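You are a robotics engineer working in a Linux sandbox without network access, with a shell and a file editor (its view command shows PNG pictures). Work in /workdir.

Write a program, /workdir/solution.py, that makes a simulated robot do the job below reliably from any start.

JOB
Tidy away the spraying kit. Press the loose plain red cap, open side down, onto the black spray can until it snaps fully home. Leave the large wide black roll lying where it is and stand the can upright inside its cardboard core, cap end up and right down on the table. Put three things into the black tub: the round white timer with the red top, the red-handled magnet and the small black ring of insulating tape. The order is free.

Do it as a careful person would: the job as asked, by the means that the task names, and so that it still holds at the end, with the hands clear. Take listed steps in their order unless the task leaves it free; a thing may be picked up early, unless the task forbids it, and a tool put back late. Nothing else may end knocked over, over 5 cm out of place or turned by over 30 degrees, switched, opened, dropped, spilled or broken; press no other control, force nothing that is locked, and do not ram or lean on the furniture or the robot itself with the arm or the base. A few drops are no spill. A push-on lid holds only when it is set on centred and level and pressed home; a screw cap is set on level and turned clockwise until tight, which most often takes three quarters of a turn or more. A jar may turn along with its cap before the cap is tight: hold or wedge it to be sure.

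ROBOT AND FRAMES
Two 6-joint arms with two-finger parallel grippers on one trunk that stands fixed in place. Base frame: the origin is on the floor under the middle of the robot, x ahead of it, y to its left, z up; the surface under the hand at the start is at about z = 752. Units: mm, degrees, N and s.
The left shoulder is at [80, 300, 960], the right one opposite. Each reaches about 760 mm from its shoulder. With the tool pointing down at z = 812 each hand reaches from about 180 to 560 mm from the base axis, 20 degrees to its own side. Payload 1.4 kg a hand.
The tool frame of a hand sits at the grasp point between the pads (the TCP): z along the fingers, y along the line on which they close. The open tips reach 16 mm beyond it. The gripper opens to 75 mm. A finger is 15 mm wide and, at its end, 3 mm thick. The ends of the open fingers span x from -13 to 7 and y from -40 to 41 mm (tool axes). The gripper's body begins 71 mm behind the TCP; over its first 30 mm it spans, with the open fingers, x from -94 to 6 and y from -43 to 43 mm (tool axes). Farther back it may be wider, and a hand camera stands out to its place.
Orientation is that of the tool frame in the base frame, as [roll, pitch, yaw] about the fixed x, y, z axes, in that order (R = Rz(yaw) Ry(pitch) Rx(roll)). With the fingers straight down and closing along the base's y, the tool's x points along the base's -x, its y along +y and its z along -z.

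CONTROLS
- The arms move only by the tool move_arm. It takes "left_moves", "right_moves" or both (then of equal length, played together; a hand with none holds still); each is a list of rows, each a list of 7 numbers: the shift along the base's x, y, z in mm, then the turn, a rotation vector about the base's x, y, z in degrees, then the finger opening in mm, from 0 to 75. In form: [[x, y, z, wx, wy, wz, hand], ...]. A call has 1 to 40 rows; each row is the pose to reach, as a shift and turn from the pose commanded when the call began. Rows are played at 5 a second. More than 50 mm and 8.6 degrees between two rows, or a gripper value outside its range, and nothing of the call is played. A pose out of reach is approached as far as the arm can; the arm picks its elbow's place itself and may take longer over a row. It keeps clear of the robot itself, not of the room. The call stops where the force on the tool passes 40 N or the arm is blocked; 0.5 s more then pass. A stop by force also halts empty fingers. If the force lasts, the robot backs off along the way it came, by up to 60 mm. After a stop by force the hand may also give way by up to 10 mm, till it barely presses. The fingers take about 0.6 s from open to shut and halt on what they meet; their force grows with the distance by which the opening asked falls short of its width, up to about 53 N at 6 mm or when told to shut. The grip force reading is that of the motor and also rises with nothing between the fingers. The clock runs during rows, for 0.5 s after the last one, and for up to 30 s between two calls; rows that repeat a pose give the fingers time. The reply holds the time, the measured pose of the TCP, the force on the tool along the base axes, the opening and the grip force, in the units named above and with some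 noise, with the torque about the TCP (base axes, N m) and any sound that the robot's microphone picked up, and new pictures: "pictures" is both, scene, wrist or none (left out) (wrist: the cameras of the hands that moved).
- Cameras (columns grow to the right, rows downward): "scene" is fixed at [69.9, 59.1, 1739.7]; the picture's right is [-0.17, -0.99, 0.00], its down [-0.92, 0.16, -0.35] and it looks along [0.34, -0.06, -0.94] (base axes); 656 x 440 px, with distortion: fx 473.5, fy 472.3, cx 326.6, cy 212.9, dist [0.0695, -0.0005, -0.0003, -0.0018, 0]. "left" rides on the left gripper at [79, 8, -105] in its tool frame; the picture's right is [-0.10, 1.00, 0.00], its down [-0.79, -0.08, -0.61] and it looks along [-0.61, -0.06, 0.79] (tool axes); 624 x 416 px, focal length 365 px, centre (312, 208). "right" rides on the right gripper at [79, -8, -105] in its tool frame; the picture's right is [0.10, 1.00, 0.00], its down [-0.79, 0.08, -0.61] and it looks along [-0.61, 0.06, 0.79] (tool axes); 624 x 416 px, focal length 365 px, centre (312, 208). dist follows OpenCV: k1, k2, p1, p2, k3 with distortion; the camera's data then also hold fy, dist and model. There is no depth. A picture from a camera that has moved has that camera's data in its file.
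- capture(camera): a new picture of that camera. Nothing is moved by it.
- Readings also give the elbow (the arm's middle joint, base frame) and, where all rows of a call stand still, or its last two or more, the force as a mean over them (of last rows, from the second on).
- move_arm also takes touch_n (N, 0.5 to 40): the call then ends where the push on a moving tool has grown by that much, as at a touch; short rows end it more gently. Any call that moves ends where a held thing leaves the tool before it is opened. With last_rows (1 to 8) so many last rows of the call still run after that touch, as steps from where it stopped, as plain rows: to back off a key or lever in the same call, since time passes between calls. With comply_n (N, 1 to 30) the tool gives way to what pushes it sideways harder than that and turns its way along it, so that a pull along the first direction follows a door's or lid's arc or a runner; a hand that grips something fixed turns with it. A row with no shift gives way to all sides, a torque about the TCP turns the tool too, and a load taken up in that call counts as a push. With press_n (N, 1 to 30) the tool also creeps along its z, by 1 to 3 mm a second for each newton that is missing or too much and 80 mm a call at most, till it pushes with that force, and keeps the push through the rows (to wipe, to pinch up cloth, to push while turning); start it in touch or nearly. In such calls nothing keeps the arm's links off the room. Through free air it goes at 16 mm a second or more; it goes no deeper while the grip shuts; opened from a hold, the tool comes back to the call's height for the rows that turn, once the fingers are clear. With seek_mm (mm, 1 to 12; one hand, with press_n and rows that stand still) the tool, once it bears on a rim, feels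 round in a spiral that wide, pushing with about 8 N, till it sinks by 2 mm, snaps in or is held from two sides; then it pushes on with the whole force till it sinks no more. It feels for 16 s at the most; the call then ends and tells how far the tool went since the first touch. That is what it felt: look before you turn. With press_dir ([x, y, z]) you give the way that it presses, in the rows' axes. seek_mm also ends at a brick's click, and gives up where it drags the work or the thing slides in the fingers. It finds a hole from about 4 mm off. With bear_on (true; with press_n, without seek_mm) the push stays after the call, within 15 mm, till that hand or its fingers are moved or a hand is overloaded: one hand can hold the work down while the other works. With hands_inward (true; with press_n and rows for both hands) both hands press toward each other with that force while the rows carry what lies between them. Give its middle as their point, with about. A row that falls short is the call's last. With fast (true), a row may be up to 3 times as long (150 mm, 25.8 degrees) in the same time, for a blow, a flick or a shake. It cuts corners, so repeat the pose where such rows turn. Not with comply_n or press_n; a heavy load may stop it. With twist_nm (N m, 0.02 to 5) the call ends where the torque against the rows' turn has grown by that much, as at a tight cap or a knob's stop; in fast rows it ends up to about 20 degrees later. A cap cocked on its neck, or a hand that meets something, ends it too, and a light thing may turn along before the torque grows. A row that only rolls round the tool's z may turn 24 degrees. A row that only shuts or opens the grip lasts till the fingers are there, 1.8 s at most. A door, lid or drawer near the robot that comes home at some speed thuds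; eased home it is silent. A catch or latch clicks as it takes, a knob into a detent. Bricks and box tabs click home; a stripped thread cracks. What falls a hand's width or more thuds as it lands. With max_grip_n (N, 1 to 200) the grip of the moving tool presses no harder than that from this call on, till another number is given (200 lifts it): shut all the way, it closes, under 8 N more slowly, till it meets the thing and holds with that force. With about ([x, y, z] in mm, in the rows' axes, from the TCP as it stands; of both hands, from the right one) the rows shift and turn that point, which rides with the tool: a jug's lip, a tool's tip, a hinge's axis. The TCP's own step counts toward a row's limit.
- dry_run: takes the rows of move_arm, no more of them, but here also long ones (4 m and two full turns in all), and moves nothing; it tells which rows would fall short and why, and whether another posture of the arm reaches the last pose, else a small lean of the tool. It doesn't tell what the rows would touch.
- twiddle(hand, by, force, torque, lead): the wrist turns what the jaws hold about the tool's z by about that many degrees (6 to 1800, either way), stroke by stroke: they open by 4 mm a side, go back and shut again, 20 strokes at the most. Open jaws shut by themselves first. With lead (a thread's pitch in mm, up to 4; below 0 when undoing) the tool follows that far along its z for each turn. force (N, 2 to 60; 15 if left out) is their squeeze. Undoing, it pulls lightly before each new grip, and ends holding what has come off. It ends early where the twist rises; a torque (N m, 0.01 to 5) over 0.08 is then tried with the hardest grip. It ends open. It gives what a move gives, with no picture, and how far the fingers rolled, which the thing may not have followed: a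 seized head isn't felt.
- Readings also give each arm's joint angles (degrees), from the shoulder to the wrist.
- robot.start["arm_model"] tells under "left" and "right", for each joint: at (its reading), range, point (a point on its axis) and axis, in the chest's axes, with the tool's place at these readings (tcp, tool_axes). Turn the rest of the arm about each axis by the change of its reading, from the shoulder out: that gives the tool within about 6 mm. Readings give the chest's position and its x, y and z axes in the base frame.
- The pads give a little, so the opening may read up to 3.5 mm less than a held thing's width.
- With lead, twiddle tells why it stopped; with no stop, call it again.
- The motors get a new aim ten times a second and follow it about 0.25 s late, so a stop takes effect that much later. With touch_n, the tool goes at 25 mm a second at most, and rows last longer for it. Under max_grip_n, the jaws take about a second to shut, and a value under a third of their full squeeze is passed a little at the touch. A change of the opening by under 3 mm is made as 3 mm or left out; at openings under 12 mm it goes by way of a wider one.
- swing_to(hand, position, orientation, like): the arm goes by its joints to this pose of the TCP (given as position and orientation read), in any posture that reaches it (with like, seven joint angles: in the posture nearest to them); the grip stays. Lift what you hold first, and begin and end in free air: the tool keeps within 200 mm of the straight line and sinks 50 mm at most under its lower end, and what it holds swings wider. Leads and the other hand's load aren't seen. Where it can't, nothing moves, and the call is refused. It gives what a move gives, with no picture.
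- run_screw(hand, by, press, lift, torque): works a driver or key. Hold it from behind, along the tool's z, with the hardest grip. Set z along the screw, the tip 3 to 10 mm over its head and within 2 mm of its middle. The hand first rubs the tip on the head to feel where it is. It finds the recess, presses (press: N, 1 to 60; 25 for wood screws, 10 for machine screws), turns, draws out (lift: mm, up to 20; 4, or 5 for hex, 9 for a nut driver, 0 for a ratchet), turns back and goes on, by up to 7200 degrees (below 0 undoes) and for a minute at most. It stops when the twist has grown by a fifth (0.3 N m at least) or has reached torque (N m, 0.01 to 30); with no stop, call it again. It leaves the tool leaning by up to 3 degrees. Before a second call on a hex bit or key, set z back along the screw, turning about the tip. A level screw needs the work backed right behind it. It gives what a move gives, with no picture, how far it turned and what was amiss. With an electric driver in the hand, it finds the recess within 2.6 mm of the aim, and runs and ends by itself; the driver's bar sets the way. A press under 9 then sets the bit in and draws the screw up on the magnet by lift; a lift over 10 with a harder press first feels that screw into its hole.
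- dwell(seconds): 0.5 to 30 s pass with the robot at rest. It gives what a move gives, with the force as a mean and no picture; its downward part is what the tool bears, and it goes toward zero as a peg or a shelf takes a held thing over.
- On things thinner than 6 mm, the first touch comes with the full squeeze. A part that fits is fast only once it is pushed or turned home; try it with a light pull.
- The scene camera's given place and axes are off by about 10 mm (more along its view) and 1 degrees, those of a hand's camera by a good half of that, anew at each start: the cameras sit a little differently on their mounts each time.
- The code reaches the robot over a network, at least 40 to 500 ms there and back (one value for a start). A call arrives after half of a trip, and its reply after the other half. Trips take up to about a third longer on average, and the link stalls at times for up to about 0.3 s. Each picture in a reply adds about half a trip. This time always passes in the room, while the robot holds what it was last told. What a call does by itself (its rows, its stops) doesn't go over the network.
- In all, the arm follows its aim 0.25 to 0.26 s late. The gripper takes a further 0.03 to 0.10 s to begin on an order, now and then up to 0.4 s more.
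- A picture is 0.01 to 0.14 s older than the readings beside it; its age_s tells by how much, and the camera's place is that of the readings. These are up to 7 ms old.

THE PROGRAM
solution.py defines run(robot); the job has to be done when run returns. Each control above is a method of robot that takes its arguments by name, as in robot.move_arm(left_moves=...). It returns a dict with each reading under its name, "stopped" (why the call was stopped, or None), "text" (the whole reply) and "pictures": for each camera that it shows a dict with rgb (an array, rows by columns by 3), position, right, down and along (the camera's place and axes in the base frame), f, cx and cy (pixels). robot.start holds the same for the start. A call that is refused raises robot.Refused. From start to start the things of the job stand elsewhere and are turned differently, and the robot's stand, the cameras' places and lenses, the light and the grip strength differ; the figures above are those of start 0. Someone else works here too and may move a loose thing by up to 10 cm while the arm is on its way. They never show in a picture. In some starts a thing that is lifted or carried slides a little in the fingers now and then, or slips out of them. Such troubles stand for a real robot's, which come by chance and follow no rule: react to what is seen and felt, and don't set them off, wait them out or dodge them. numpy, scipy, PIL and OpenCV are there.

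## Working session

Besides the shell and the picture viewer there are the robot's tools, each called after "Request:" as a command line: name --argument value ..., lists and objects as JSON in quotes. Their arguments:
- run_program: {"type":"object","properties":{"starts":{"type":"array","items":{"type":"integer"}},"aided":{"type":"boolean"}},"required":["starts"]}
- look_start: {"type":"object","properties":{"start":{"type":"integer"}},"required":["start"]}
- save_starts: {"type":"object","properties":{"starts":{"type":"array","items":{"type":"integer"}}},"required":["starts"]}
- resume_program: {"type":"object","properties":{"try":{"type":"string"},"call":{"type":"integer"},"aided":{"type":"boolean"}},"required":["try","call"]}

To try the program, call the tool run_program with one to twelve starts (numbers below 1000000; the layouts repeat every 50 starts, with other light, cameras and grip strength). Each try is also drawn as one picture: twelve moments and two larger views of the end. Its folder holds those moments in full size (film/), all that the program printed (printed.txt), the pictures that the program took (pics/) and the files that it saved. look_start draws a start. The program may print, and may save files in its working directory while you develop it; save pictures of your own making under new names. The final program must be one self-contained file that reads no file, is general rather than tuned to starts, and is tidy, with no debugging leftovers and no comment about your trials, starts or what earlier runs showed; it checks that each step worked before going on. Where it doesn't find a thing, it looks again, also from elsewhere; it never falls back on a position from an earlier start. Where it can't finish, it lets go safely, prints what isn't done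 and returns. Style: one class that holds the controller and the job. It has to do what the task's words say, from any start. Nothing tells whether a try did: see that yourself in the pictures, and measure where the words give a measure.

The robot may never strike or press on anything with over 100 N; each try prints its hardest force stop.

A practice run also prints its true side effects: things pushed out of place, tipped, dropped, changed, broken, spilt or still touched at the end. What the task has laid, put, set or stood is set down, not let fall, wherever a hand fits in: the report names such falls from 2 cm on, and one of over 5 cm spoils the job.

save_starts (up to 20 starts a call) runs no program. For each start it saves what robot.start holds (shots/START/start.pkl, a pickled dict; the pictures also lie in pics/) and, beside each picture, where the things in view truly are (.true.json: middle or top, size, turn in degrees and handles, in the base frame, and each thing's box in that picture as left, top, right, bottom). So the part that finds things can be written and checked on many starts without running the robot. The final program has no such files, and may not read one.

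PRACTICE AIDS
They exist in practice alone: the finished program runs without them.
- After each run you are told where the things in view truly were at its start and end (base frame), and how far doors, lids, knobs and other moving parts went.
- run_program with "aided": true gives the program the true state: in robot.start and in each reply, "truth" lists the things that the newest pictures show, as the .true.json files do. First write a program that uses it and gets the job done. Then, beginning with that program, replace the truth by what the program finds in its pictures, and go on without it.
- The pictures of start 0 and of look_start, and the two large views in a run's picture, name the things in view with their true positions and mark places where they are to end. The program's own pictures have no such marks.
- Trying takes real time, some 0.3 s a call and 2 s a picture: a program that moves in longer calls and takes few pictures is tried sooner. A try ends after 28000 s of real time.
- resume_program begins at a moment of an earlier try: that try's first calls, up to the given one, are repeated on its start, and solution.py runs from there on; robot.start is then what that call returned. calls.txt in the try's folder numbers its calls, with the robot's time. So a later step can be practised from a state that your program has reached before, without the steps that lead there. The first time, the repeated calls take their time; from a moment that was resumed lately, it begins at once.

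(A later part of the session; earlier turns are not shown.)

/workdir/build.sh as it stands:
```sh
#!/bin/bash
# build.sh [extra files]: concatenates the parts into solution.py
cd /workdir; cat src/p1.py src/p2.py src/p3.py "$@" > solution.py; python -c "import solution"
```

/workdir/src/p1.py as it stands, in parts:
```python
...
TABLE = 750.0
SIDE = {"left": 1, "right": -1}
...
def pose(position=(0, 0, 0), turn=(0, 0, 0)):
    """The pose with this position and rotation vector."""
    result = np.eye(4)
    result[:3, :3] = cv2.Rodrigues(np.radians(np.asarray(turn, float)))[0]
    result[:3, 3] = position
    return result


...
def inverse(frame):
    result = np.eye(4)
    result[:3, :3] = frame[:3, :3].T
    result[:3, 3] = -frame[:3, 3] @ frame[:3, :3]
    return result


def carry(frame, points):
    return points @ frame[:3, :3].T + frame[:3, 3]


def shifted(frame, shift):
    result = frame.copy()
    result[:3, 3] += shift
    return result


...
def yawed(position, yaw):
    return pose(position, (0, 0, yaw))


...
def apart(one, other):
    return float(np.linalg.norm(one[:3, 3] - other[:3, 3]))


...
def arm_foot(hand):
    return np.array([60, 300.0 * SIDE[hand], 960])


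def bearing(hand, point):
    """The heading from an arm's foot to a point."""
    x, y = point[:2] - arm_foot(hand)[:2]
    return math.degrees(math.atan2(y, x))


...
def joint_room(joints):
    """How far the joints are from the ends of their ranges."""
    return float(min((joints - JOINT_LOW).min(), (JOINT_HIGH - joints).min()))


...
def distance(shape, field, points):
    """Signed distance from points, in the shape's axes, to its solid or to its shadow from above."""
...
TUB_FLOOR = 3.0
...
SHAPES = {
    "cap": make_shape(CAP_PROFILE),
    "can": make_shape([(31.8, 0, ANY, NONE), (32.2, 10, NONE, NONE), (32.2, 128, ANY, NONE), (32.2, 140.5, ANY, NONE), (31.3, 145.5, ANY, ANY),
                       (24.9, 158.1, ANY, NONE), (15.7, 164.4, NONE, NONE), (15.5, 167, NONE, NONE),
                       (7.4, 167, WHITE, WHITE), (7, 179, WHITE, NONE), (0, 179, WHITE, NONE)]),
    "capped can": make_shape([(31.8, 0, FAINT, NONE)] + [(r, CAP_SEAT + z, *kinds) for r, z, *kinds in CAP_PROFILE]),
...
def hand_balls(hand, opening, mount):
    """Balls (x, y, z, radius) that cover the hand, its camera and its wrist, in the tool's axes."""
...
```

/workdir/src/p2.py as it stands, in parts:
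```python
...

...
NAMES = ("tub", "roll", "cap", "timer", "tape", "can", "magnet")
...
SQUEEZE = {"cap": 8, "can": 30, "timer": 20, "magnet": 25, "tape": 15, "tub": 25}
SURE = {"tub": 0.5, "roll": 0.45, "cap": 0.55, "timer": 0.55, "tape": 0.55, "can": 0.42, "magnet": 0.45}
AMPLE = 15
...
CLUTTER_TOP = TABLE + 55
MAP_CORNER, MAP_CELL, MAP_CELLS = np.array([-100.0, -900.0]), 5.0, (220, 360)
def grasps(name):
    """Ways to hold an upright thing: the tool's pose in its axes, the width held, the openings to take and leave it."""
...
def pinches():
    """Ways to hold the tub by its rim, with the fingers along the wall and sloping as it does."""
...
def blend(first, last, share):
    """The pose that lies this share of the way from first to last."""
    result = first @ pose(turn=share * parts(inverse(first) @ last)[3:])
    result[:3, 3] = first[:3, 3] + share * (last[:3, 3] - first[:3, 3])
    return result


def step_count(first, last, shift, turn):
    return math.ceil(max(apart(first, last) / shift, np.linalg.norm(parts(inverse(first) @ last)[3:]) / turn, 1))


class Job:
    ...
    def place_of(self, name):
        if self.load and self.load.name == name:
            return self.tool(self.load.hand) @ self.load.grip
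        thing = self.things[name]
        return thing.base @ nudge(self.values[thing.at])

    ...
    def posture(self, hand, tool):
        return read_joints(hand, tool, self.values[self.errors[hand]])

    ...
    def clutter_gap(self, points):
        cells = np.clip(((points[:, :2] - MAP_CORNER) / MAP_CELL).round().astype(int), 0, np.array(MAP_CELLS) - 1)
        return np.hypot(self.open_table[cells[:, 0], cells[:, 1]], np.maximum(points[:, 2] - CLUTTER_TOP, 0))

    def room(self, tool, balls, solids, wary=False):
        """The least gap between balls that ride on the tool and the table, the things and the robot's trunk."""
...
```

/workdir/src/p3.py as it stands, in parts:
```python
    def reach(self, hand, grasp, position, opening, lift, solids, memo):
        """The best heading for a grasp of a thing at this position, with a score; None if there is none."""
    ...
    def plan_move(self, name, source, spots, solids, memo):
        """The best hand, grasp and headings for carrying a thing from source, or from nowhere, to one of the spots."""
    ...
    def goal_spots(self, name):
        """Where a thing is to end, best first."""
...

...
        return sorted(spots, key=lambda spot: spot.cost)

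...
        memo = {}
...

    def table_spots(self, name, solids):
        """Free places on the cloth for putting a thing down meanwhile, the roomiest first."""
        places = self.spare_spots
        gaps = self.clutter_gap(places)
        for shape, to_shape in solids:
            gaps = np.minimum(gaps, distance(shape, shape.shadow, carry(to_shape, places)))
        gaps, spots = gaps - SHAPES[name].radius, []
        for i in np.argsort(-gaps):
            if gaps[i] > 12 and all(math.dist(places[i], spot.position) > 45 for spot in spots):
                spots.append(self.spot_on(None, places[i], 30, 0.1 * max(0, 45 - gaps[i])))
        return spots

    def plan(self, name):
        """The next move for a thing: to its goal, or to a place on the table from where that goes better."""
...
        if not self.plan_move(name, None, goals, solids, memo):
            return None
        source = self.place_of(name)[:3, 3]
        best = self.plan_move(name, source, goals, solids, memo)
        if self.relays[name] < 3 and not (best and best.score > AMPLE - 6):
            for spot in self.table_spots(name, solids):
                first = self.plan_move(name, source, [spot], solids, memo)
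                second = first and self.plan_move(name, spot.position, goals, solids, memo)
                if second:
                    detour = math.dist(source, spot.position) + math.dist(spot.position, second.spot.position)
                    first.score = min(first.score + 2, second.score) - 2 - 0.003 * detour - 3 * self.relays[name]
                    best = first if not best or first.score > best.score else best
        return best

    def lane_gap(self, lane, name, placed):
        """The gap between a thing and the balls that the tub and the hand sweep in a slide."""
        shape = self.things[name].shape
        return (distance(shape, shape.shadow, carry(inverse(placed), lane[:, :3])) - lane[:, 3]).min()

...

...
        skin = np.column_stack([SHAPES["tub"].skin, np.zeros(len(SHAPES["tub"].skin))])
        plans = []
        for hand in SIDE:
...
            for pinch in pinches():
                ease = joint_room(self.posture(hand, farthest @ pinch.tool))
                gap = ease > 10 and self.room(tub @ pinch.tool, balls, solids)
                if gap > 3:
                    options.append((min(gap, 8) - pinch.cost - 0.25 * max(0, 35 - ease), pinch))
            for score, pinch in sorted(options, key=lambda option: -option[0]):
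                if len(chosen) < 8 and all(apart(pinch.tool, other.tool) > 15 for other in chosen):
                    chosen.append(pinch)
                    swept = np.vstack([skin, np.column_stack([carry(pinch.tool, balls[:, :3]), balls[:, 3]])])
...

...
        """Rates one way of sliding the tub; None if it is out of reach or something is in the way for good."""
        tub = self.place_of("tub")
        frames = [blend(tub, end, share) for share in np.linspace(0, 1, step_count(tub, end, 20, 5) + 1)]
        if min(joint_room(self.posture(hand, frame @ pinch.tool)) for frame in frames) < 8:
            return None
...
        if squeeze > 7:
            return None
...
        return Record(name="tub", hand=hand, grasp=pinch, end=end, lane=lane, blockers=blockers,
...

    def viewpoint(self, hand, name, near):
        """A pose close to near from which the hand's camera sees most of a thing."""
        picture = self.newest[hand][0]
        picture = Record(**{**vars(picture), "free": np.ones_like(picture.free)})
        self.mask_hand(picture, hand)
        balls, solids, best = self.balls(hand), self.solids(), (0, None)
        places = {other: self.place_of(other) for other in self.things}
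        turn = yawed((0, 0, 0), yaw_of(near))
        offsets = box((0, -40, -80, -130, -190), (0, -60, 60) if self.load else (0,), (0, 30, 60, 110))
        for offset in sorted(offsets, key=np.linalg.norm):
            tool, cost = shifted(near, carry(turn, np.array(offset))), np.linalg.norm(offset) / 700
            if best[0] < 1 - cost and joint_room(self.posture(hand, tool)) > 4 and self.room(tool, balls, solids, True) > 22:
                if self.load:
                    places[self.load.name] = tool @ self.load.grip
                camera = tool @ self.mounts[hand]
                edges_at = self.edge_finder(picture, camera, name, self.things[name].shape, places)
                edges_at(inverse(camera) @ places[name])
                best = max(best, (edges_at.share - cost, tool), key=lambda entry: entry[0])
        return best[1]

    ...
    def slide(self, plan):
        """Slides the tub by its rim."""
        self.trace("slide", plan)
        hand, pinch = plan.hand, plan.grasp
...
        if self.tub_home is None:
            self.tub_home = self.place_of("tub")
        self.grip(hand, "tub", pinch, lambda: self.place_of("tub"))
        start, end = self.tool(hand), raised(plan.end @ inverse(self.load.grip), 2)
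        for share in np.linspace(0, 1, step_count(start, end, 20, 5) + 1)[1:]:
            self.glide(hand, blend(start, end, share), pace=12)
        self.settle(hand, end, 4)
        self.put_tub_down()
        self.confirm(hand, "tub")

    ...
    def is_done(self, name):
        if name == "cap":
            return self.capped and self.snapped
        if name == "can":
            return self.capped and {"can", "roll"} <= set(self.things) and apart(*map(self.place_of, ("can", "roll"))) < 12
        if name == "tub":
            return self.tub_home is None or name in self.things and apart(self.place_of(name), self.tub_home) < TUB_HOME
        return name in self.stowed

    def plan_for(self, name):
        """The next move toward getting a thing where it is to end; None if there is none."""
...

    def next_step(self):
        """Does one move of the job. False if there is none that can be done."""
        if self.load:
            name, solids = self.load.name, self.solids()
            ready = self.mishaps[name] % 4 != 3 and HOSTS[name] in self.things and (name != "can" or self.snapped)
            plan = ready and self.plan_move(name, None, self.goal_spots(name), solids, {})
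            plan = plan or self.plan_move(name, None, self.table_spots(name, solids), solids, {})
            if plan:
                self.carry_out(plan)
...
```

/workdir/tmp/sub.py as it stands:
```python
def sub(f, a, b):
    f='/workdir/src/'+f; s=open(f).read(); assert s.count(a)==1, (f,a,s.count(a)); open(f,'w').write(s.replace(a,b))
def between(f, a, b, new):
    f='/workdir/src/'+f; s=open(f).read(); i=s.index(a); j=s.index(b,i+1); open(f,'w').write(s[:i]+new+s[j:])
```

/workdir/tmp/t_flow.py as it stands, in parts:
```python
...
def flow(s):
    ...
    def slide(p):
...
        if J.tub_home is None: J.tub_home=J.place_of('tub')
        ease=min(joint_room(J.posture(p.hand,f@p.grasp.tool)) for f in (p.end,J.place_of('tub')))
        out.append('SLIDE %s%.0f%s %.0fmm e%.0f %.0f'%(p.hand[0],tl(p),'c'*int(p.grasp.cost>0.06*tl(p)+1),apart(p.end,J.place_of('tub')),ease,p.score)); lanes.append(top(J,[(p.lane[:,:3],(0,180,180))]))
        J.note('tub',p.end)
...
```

```bash
cd /workdir/tmp; export OPENBLAS_NUM_THREADS=1; cat > ed.py <<'E'
from sub import *
sub('p2.py','''LOOSE = ("tape", "timer", "magnet")''','''LOOSE = ("magnet", "tape", "timer")''')
sub('p2.py','''HOSTS = {"cap": "can", "tape": "tub", "timer": "tub", "magnet": "tub", "tub": "tub", "can": "roll"}''',
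'''HOSTS = {"cap": "can", "magnet": "tub", "tape": "tub", "timer": "tub", "tub": "tub", "can": "roll"}''')
sub('p3.py','''    def table_spots(self, name, solids, lane=None):
        """Free places on the cloth for putting a thing down meanwhile, the roomiest first."""''',
'''    def first_spots(self):
        """The spots for the magnet in the empty tub, rated also by the room that they leave for the ring."""
        spots = self.goal_spots("magnet")
        for end in (-1, 1):
            self.stowed["magnet"] = Record(shape=SHAPES["magnet"], base=pose((42 * end, 0, TUB_FLOOR)))
            ring = self.plan_move("tape", None, self.goal_spots("tape"), self.solids(LOOSE), {})
            del self.stowed["magnet"]
            for spot in spots:
                spot.cost += (spot.offset[0] * end > 0) * (1.5 * max(0, 7 - ring.score) if ring else 30)
        return sorted(spots, key=lambda spot: spot.cost)

    def can_take(self, name, position, solids):
        """Whether some hand has room to take a thing from this position."""
        memo = {}
        ways = (self.reach(hand, grasp, position, grasp.take, 40, solids, memo) for grasp in grasps(name) for hand in SIDE)
        return any(way and way.score > 5 for way in ways)

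    def table_spots(self, name, solids):
        """Free places on the cloth for putting a thing down meanwhile, the roomiest first."""''')
sub('p3.py','''            if (gaps[i] > 12 and all(math.dist(places[i], spot.position) > 45 for spot in spots)
                    and (lane is None or self.lane_gap(lane, name, pose(places[i])) > 30)):''',
'''            if gaps[i] > 12 and all(math.dist(places[i], spot.position) > 45 for spot in spots):''')
between('p3.py','''    def plan(self, name):''','''        source = self.place_of(name)[:3, 3]
        best = self''','''    def plan(self, name):
        """The next move for a thing: to its goal, or to a place on the table from where that goes better."""
        solids, memo = self.solids([name]), {}
        goals = self.first_spots() if name == "magnet" and not self.stowed else self.goal_spots(name)
        if not self.plan_move(name, None, goals, solids, memo):
            return None
''')
between('p3.py','''    def plan_slide(self''','''    def viewpoint(self''','''    def movable(self):
        return [name for name in (*LOOSE, "cap", "can") if name in self.things and not self.is_done(name)]

    def plan_slide(self, ends):
        """The best hand, pinch and end for sliding the tub, of these ends with their costs."""
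        tub, movable = self.place_of("tub"), self.movable()
        solids, fixed = self.solids(movable), self.solids([*movable, "tub"])
        skin = np.column_stack([SHAPES["tub"].skin, np.zeros(len(SHAPES["tub"].skin))])
        plans = []
        for hand in SIDE:
            balls, options, chosen = hand_balls(hand, 28, self.mounts[hand]), [], []
            farthest = max([tub] + [end for end, _ in ends], key=lambda end: math.dist(end[:3, 3], arm_foot(hand)))
            for pinch in pinches():
                ease = joint_room(self.posture(hand, farthest @ pinch.tool))
                gap = ease > 10 and self.room(tub @ pinch.tool, balls, solids)
                if gap > 3:
                    options.append((min(gap, 8) - pinch.cost - 0.25 * max(0, 35 - ease), pinch))
            for score, pinch in sorted(options, key=lambda option: -option[0]):
                if len(chosen) < 8 and all(apart(pinch.tool, other.tool) > 15 for other in chosen):
                    chosen.append(pinch)
                    swept = np.vstack([skin, np.column_stack([carry(pinch.tool, balls[:, :3]), balls[:, 3]])])
                    plans += [self.judge_slide(hand, pinch, end, swept, fixed, score - cost) for end, cost in ends]
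        return max(filter(None, plans), key=lambda plan: plan.score, default=None)

    def judge_slide(self, hand, pinch, end, swept, fixed, score):
        """Rates one way of sliding the tub; None if it is out of reach or something is in the way for good."""
        tub = self.place_of("tub")
        frames = [blend(tub, end, share) for share in np.linspace(0, 1, step_count(tub, end, 20, 5) + 1)]
        if min(joint_room(self.posture(hand, frame @ pinch.tool)) for frame in frames) < 8:
            return None
        lane = np.array([np.column_stack([carry(frame, swept[:, :3]), swept[:, 3]]) for frame in frames])
        gaps = [self.clutter_gap(lane.reshape(-1, 4)).reshape(len(frames), -1) + 8]
        gaps += [distance(shape, shape.shadow, carry(to_shape, lane[..., :3])) for shape, to_shape in fixed]
        gaps = np.minimum((np.array(gaps) - swept[:, 3]).min(2), AMPLE)
        squeeze = (np.minimum(gaps[:, 0], gaps[:, -1] if self.tub_home is not None else AMPLE) - gaps.min(1)).max()
        if squeeze > 7:
            return None
        lane = lane.reshape(-1, 4)
        blockers = [name for name in self.movable() if self.lane_gap(lane, name, self.place_of(name)) < AMPLE]
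        return Record(name="tub", hand=hand, grasp=pinch, end=end, lane=lane, blockers=blockers,
                      score=score - 0.5 * squeeze - 3 * len(blockers))

    def plan_fetch(self):
        """A slide that brings the tub near enough for a hand to reach its floor."""
        tub, ends = self.place_of("tub"), []
        for hand, swing, (span, cost) in itertools.product(SIDE, range(-12, 13, 2), ((600, 4), (575, 1), (550, 0))):
            heading = yawed((*arm_foot(hand)[:2], TABLE), bearing(hand, tub[:3, 3]) + swing)
            end = shifted(tub, carry(heading, np.array([span, 0, 0])) - tub[:3, 3])
            ends.append((end, cost + apart(tub, end) / 25 + 3 * (apart(tub, end) > TUB_HOME - 5)))
        return self.plan_slide(sorted(ends, key=lambda entry: entry[1])[:45])

    def plan_return(self):
        """A slide that takes the tub back to where it stood, or nearly."""
        tub, home = self.place_of("tub"), self.tub_home
        plans = [self.plan_slide([(shifted(home, (tub - home)[:3, 3] * short / apart(tub, home)), short / 4)])
                 for short in (10, 22, 33)]
        return max(filter(None, plans), key=lambda plan: plan.score, default=None)

    def plan_clearing(self, slide):
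        """A move that takes a thing out of the way of a slide, or from where it can't be taken afterwards."""
        for name in sorted(self.movable(), key=lambda name: name not in slide.blockers):
            solids, source = self.solids([name]), self.place_of(name)[:3, 3]
            later = self.solids([name, "tub"]) + [(SHAPES["tub"], inverse(slide.end))]
            if name not in slide.blockers and (name not in LOOSE or self.can_take(name, source, later)):
                continue
            spots = [spot for spot in self.table_spots(name, solids)
                     if self.lane_gap(slide.lane, name, pose(spot.position)) > 28 and self.can_take(name, spot.position, later)]
            if name == "can" and self.snapped and self.lane_gap(slide.lane, name, self.place_of("roll")) > AMPLE:
                spots = self.goal_spots(name) + [Record(**{**vars(spot), "cost": spot.cost + 6}) for spot in spots]
            plan = self.relays[name] < 5 and self.plan_move(name, source, spots, solids, {})
            if plan:
                return plan
        return None

''')
between('p3.py','''    def plan_for(self''','''    def next_step(self''','''    def plan_for(self, name):
        """The next move toward getting a thing where it is to end; None if there is none."""
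        if name in ("cap", "can"):
            return self.plan(name)
        span = min(math.dist(self.place_of("tub")[:2, 3], arm_foot(hand)[:2]) for hand in SIDE)
        slide = self.plan_return() if name == "tub" else span > 622 and self.relays["tub"] < 5 and self.plan_fetch()
        plan = slide and (self.plan_clearing(slide) or not slide.blockers and slide)
        return plan or name != "tub" and self.plan(name)

''')
sub('p3.py','''        hand, pinch = plan.hand, plan.grasp
''','''        hand, pinch = plan.hand, plan.grasp
        self.relays["tub"] += 1
''')
sub('p3.py','apart(self.place_of(name), self.tub_home) < 42','apart(self.place_of(name), self.tub_home) < TUB_HOME')
sub('p2.py','AMPLE = 15\n','AMPLE = 15\nTUB_HOME = 42\n')
E
python ed.py; cd ..; ./build.sh src/dbg.py; cd tmp; sed -i "s/        if J.tub_home is None: J.tub_home=J.place_of('tub')/        J.relays['tub']+=1\n        if J.tub_home is None: J.tub_home=J.place_of('tub')/; s/ if p.spot.host=='tub' else ''))/ if p.spot.host=='tub' and p.score<3 else ''))/" t_flow.py
(timeout 560 python t_flow.py "[4,23,35,33,11,36,34,26,7]" > a.txt 2>&1 &) ; timeout 560 python t_flow.py "[1,6,37,30,19,27,21,32,9]" > b.txt 2>&1; sleep 10; cat a.txt b.txt
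```

```text
4 cap r25 10, tim~ l50 11, SLIDE l60 187mm e35 -7, mag~ r20 6, mag l25 9, tap l35 6, tim l40 10, SLIDE l55 177mm e35 2, can r45 14 LEFT [] 40s
23 cap l20 12, tap~ l20 14, SLIDE l46 158mm e37 -4, mag~ r20 8, mag l30 11, tap l20 8, tim~ l55 8, tim l25 11, SLIDE l46 148mm e43 3, can r40 14 LEFT [] 55s
35 cap r25 11, SLIDE l50 161mm e36 -5, mag~ r30 5, mag l25 8, tap l35 4, tim l35 10, SLIDE l46 151mm e34 3, can r25 15 LEFT [] 67s
33 cap l25 10, SLIDE l46 151mm e45 -4, mag~ r25 8, mag l20 11, tap l25 6, tim l40 9, SLIDE l41 141mm e39 3, can r50 13 LEFT [] 49s
11 cap l15 13, SLIDE l36 88mm e38 -2, mag l35 9, tap l35 6, tim l35 10, SLIDE l36 78mm e39 3, can r20 15 LEFT [] 39s
36 cap r15 13, SLIDE r50 151mm e38 -5, mag r35 9, tap r25 6, tim l50 8, SLIDE r46 141mm e36 3, can r45 14 LEFT [] 39s
34 cap l20 12, tim~ l20 14, SLIDE l46 148mm e35 -5, mag~ r20 8, mag l25 11, tap l35 7, tim l40 10, SLIDE l46 138mm e35 3, can r25 15 LEFT [] 52s
1 cap r25 10, tim~ l40 12, SLIDE l65 218mm e32 -9, mag r50 7, tap l20 6, tim l30 12, SLIDE l60 208mm e34 2, can r55 13 LEFT [] 37s
6 cap r30 9, tim~ l30 13, SLIDE l70 188mm e34 -13, mag~ r20 6, mag l40 10, tap l30 6, tim l30 9, SLIDE l65 178mm e37 -2, can r45 13 LEFT [] 38s
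37 cap l15 13, SLIDE l55 154mm e36 -4, mag l55 9, tap l25 7, tim l30 11, SLIDE l50 144mm e35 2, can r30 14 LEFT [] 32s
30 cap l30 9, SLIDE l50 151mm e38 -5, mag r50 6, tap l30 5, tim l35 10, SLIDE l46 141mm e37 3, can r60 13 LEFT [] 36s
19 cap l30 9, SLIDE l41 124mm e36 -2, mag~ r20 8, mag l30 11, tap l20 8, tim l35 11, SLIDE l36 114mm e37 3, can r45 14 LEFT [] 46s
27 cap l25 11, SLIDE l21 25mm e38 2, mag l40 1 [[-40  -8] g58/13 sw-36 D564], tap l35 3, tim l40 9, can r40 14 LEFT [] 42s
21 cap l20 11, SLIDE l31 26mm e39 1, mag l40 8, tap l35 5, tim l35 10, can r60 13 LEFT [] 39s
32 cap r20 12, tim~ l20 14, SLIDE l55 188mm e39 -6, mag~ r25 8, mag l30 11, tap l20 6, tim l25 11, SLIDE l50 178mm e35 2, can r35 14 LEFT [] 49s
9 cap l15 13, tim~ l20 14, SLIDE l41 72mm e38 -1, mag l55 9, tap l30 7, tim l30 11, SLIDE l36 62mm e34 3, can r65 12 LEFT [] 38s
```

Request:
run_program --starts '[0,11,1,3]'

```text
start 0: the program ran to its end; ended at 336 s after 213 calls; force stops 0; side effects: spray paint is still touched; spray paint/cap is still touched; picture: runs/011_start0/film.png
truly, at the start (base frame, mm): spray can middle [292.0, -91.0, 839.0], turned 32.0 degrees; work table middle [685.0, 350.0, 375.0], turned -90.0 degrees; insulating tape middle [258.0, 174.0, 759.0], turned -113.0 degrees; plastic tub middle [557.0, -21.0, 792.0], turned 8.0 degrees; pick-up magnet middle [432.0, -310.0, 785.0], turned 126.0 degrees; kitchen timer middle [657.0, 138.0, 767.0], turned 176.0 degrees; heaped strip middle [472.0, 355.0, 756.0], turned -54.0 degrees; heaped strip middle [478.0, 359.0, 758.0], turned -36.0 degrees; heaped strip middle [478.0, 376.0, 760.0], turned -15.0 degrees; heaped strip middle [465.0, 381.0, 756.0], turned -30.0 degrees; heaped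 strip middle [438.0, 401.0, 758.0], turned -58.0 degrees; heaped strip middle [482.0, 365.0, 756.0], turned 56.0 degrees; heaped strip middle [473.0, 370.0, 751.0], turned -52.0 degrees; heaped strip middle [475.0, 378.0, 752.0], turned -43.0 degrees; marker pen middle [275.0, -320.0, 759.0], turned -70.0 degrees; heaped strip middle [476.0, 390.0, 754.0], turned -37.0 degrees
truly, at the end (base frame, mm): spray can middle [222.0, -298.0, 1020.0], turned -10.0 degrees; work table middle [685.0, 350.0, 375.0], turned -90.0 degrees; insulating tape middle [582.0, -18.0, 763.0], turned 127.0 degrees; plastic tub middle [557.0, -21.0, 792.0], turned 8.0 degrees; pick-up magnet middle [519.0, -24.0, 789.0], turned 159.0 degrees; kitchen timer middle [581.0, -15.0, 790.0], turned 149.0 degrees; lid middle [252.0, -298.0, 1098.0], turned -138.0 degrees; marker pen middle [275.0, -320.0, 759.0], turned -70.0 degrees; coating rack middle [315.0, 612.0, 1156.0], turned 2.0 degrees; heaped strip middle [472.0, 355.0, 756.0], turned -54.0 degrees; heaped strip middle [478.0, 359.0, 758.0], turned -36.0 degrees; heaped strip middle [478.0, 376.0, 760.0], turned -15.0 degrees; heaped strip middle [482.0, 365.0, 756.0], turned 56.0 degrees; heaped strip middle [475.0, 378.0, 752.0], turned -43.0 degrees; heaped strip middle [476.0, 390.0, 754.0], turned -37.0 degrees; heaped strip middle [488.0, 393.0, 764.0], turned -2.0 degrees
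truly, parts that move: dial turns from 0 (shut) to 355 (open) degrees: 0 at the start, 0 to 0.1 on the way, 0 at the end; digital scale tare button slides from 0 (shut) to 2 (open) mm: -0 at the start, -0 to -0 on the way, -0 at the end
the can met something on its way down; looking again
the right hand finds no free way; looking again
the right hand finds no free way; looking again
the right hand finds no free way; looking again
the right hand finds no free way; looking again
the right hand finds no free way; looking again
the right hand finds no free way; looking again
the right hand finds no free way; looking again
the right hand finds no free way; looking again
the right hand finds no free way; looking again
the right hand finds no free way; looking again
the right hand finds no free way; looking again
the right hand finds no free way; looking again
the right hand finds no free way; looking again
the right hand finds no free way; looking again
the right hand finds no free way; looking again
the right hand finds no free way; looking again
the right hand finds no free way; looking again
the right hand finds no free way; looking again
the right hand finds no free way; looking again
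the right hand finds no free way; looking again
the right hand finds no free way; looking again
the right hand finds no free way; looking again
the right hand finds no free way; looking again
the right hand finds no free way; looking again
the right hand finds no free way; looking again
the right hand finds no free way; looking again
the right hand finds no free way; looking again
the right hand finds no free way; looking again
the right hand finds no free way; looking again
the right hand finds no free way; looking again
the right hand finds no free way; looking again
the right hand finds no free way; looking again
the right hand finds no free way; looking again
the right hand finds no free way; looking again
the right hand finds no free way; looking again
not done: ['can']

start 11: the program ran to its end; ended at 443 s after 226 calls; force stops 0; side effects: none; picture: runs/011_start11/film.png
truly, at the start (base frame, mm): spray can middle [318.0, 84.0, 839.0], turned 127.0 degrees; work table middle [735.0, 450.0, 375.0], turned -90.0 degrees; insulating tape middle [486.0, 318.0, 759.0], turned 164.0 degrees; plastic tub middle [686.0, 83.0, 792.0], turned -17.0 degrees; pick-up magnet middle [412.0, -196.0, 785.0], turned -70.0 degrees; kitchen timer middle [590.0, 247.0, 767.0], turned 57.0 degrees; marker pen middle [325.0, -220.0, 759.0], turned -70.0 degrees; lid middle [420.0, 170.0, 776.0], turned -90.0 degrees; dial middle [590.0, 247.0, 798.0], turned to 0.0 degrees (shut 0.0, open 355.0); heaped strip middle [582.0, 374.0, 755.0], turned 1.0 degrees; heaped strip middle [522.0, 455.0, 756.0], turned -54.0 degrees; heaped strip middle [578.0, 385.0, 756.0], turned -38.0 degrees; heaped strip middle [528.0, 459.0, 758.0], turned -36.0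 degrees; heaped strip middle [581.0, 392.0, 755.0], turned -48.0 degrees; heaped strip middle [585.0, 382.0, 751.0], turned -60.0 degrees; heaped strip middle [590.0, 384.0, 753.0], turned -38.0 degrees
truly, at the end (base frame, mm): spray can middle [460.0, -81.0, 839.0], turned 100.0 degrees; work table middle [735.0, 450.0, 375.0], turned -90.0 degrees; insulating tape middle [699.0, 80.0, 763.0], turned 118.0 degrees; plastic tub middle [681.0, 90.0, 792.0], turned -17.0 degrees; pick-up magnet middle [381.0, -147.0, 786.0], turned -69.0 degrees; kitchen timer middle [696.0, 81.0, 790.0], turned 78.0 degrees; marker pen middle [325.0, -220.0, 759.0], turned -70.0 degrees; lid middle [460.0, -81.0, 923.0], turned -143.0 degrees; duct tape middle [460.0, -79.0, 774.0], turned -90.0 degrees; heaped strip middle [488.0, 501.0, 758.0], turned -58.0 degrees; heaped strip middle [522.0, 455.0, 756.0], turned -54.0 degrees; heaped strip middle [528.0, 459.0, 758.0], turned -36.0 degrees; heaped strip middle [515.0, 481.0, 756.0], turned -30.0 degrees; heaped strip middle [528.0, 476.0, 760.0], turned -15.0 degrees; heaped strip middle [523.0, 470.0, 751.0], turned -52.0 degrees; heaped strip middle [491.0, 544.0, 773.0], turned -74.0 degrees
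truly, parts that move: dial turns from 0 (shut) to 355 (open) degrees: 0 at the start, 0 to 0 on the way, 0 at the end; digital scale tare button slides from 0 (shut) to 2 (open) mm: -0 at the start, -0 to -0 on the way, -0 at the end
the magnet is no longer where it was; looking again
the left hand finds no free way; looking again
the left hand finds no free way; looking again
the left hand finds no free way; looking again
the left hand finds no free way; looking again
the left hand finds no free way; looking again
the left hand finds no free way; looking again
the left hand finds no free way; looking again
the tape has slipped from the fingers; looking again
not done: ['magnet']

start 1: the program ran to its end; ended at 85 s after 44 calls; force stops 0; side effects: spray paint tipped; picture: runs/011_start1/film.png
truly, at the start (base frame, mm): spray can middle [532.0, -108.0, 839.0], turned -162.0 degrees; work table middle [785.0, 350.0, 375.0], turned -90.0 degrees; insulating tape middle [419.0, 171.0, 759.0], turned 12.0 degrees; plastic tub middle [791.0, 82.0, 792.0], turned -67.0 degrees; pick-up magnet middle [449.0, -401.0, 785.0], turned -78.0 degrees; kitchen timer middle [643.0, 84.0, 767.0], turned 65.0 degrees; marker pen middle [375.0, -320.0, 759.0], turned -70.0 degrees; heaped strip middle [538.0, 401.0, 758.0], turned -58.0 degrees; heaped strip middle [572.0, 355.0, 756.0], turned -54.0 degrees; heaped strip middle [565.0, 381.0, 756.0], turned -30.0 degrees; heaped strip middle [578.0, 359.0, 758.0], turned -36.0 degrees; heaped strip middle [517.0, 447.0, 753.0], turned -85.0 degrees; heaped strip middle [533.0, 449.0, 771.0], turned -74.0 degrees; heaped strip middle [541.0, 444.0, 773.0], turned -74.0 degrees; heaped strip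 middle [573.0, 370.0, 751.0], turned -52.0 degrees; heaped strip middle [543.0, 441.0, 771.0], turned -73.0 degrees
truly, at the end (base frame, mm): spray can middle [594.0, 1.0, 783.0], turned 123.0 degrees; work table middle [785.0, 350.0, 375.0], turned -90.0 degrees; insulating tape middle [419.0, 171.0, 759.0], turned 12.0 degrees; plastic tub middle [791.0, 82.0, 792.0], turned -67.0 degrees; pick-up magnet middle [449.0, -401.0, 785.0], turned -78.0 degrees; kitchen timer middle [643.0, 87.0, 767.0], turned 63.0 degrees; duct tape middle [692.0, -107.0, 774.0], turned -91.0 degrees; dial middle [643.0, 87.0, 798.0], turned to 0.0 degrees (shut 0.0, open 355.0); lid middle [707.0, 61.0, 783.0], turned 104.0 degrees; marker pen middle [375.0, -320.0, 759.0], turned -70.0 degrees; spare strip middle [835.0, -186.0, 755.0], turned -93.0 degrees; reject tub middle [700.0, -385.0, 775.0], turned -94.0 degrees; spare strip middle [845.0, -189.0, 755.0], turned -91.0 degrees; coating rack middle [415.0, 612.0, 1156.0], turned 2.0 degrees; spare strip middle [855.0, -181.0, 755.0], turned -90.0 degrees; top-up tub middle [870.0, -200.0, 775.0], turned -92.0 degrees
truly, parts that move: dial turns from 0 (shut) to 355 (open) degrees: 0 at the start, 0 to 0 on the way, 0 at the end
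the right hand finds no free way; looking again
the right hand finds no free way; looking again
the right hand finds no free way; looking again
the right hand finds no free way; looking again
the right hand finds no free way; looking again
the right hand finds no free way; looking again
the right hand finds no free way; looking again
the right hand finds no free way; looking again
the right hand finds no free way; looking again
the right hand finds no free way; looking again
the right hand finds no free way; looking again
the right hand finds no free way; looking again
the right hand finds no free way; looking again
the right hand finds no free way; looking again
the right hand finds no free way; looking again
the right hand finds no free way; looking again
the right hand finds no free way; looking again
the right hand finds no free way; looking again
the right hand finds no free way; looking again
the right hand finds no free way; looking again
the right hand finds no free way; looking again
the right hand finds no free way; looking again
the right hand finds no free way; looking again
the right hand finds no free way; looking again
the right hand finds no free way; looking again
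the right hand finds no free way; looking again
the right hand finds no free way; looking again
the right hand finds no free way; looking again
the right hand finds no free way; looking again
the right hand finds no free way; looking again
the right hand finds no free way; looking again
the right hand finds no free way; looking again
the right hand finds no free way; looking again
the right hand finds no free way; looking again
the right hand finds no free way; looking again
the right hand finds no free way; looking again
the right hand finds no free way; looking again
the right hand finds no free way; looking again
the right hand finds no free way; looking again
not done: ['cap', 'magnet', 'tape', 'timer', 'can']

start 3: the program ran to its end; ended at 73 s after 43 calls; force stops 0; side effects: none; picture: runs/011_start3/film.png
truly, at the start (base frame, mm): spray can middle [420.0, -70.0, 839.0], turned -59.0 degrees; work table middle [735.0, 400.0, 375.0], turned -90.0 degrees; insulating tape middle [408.0, 218.0, 759.0], turned -75.0 degrees; plastic tub middle [648.0, -5.0, 792.0], turned -119.0 degrees; pick-up magnet middle [339.0, -160.0, 785.0], turned 162.0 degrees; kitchen timer middle [708.0, 174.0, 767.0], turned -45.0 degrees; marker pen middle [325.0, -270.0, 759.0], turned -70.0 degrees; duct tape middle [461.0, -189.0, 774.0], turned -90.0 degrees; heaped strip middle [522.0, 405.0, 756.0], turned -54.0 degrees; lid middle [420.0, 120.0, 776.0], turned -90.0 degrees; heaped strip middle [528.0, 409.0, 758.0], turned -36.0 degrees; heaped strip middle [488.0, 451.0, 758.0], turned -58.0 degrees; heaped strip middle [515.0, 431.0, 756.0], turned -30.0 degrees; heaped strip middle [528.0, 426.0, 760.0], turned -15.0 degrees; heaped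 strip middle [525.0, 428.0, 752.0], turned -43.0 degrees; heaped strip middle [578.0, 335.0, 756.0], turned -38.0 degrees
truly, at the end (base frame, mm): spray can middle [420.0, -70.0, 839.0], turned -59.0 degrees; work table middle [735.0, 400.0, 375.0], turned -90.0 degrees; insulating tape middle [408.0, 218.0, 759.0], turned -75.0 degrees; plastic tub middle [648.0, -5.0, 792.0], turned -119.0 degrees; pick-up magnet middle [339.0, -160.0, 785.0], turned 162.0 degrees; kitchen timer middle [708.0, 174.0, 767.0], turned -45.0 degrees; lid middle [420.0, -70.0, 923.0], turned -107.0 degrees; heaped strip middle [488.0, 451.0, 758.0], turned -58.0 degrees; heaped strip middle [483.0, 499.0, 771.0], turned -74.0 degrees; dial middle [708.0, 174.0, 798.0], turned to 0.0 degrees (shut 0.0, open 355.0); heaped strip middle [491.0, 494.0, 773.0], turned -74.0 degrees; heaped strip middle [522.0, 405.0, 756.0], turned -54.0 degrees; heaped strip middle [467.0, 497.0, 753.0], turned -85.0 degrees; heaped strip middle [493.0, 491.0, 771.0], turned -73.0 degrees; coating rack middle [365.0, 662.0, 1156.0], turned 2.0 degrees; heaped strip middle [489.0, 497.0, 768.0], turned -77.0 degrees
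truly, parts that move: dial turns from 0 (shut) to 355 (open) degrees: 0 at the start, 0 to 0 on the way, 0 at the end
the right hand finds no free way; looking again
the right hand finds no free way; looking again
the right hand finds no free way; looking again
the right hand finds no free way; looking again
the right hand finds no free way; looking again
the right hand finds no free way; looking again
the right hand finds no free way; looking again
the right hand finds no free way; looking again
the right hand finds no free way; looking again
the right hand finds no free way; looking again
the right hand finds no free way; looking again
the right hand finds no free way; looking again
the right hand finds no free way; looking again
the right hand finds no free way; looking again
the right hand finds no free way; looking again
the right hand finds no free way; looking again
the right hand finds no free way; looking again
the right hand finds no free way; looking again
the right hand finds no free way; looking again
the right hand finds no free way; looking again
the right hand finds no free way; looking again
the right hand finds no free way; looking again
the right hand finds no free way; looking again
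the right hand finds no free way; looking again
the right hand finds no free way; looking again
the right hand finds no free way; looking again
the right hand finds no free way; looking again
the right hand finds no free way; looking again
the right hand finds no free way; looking again
the right hand finds no free way; looking again
the right hand finds no free way; looking again
the right hand finds no free way; looking again
the right hand finds no free way; looking again
the right hand finds no free way; looking again
the right hand finds no free way; looking again
the right hand finds no free way; looking again
the right hand finds no free way; looking again
the right hand finds no free way; looking again
the right hand finds no free way; looking again
not done: ['magnet', 'tape', 'timer', 'can']
```

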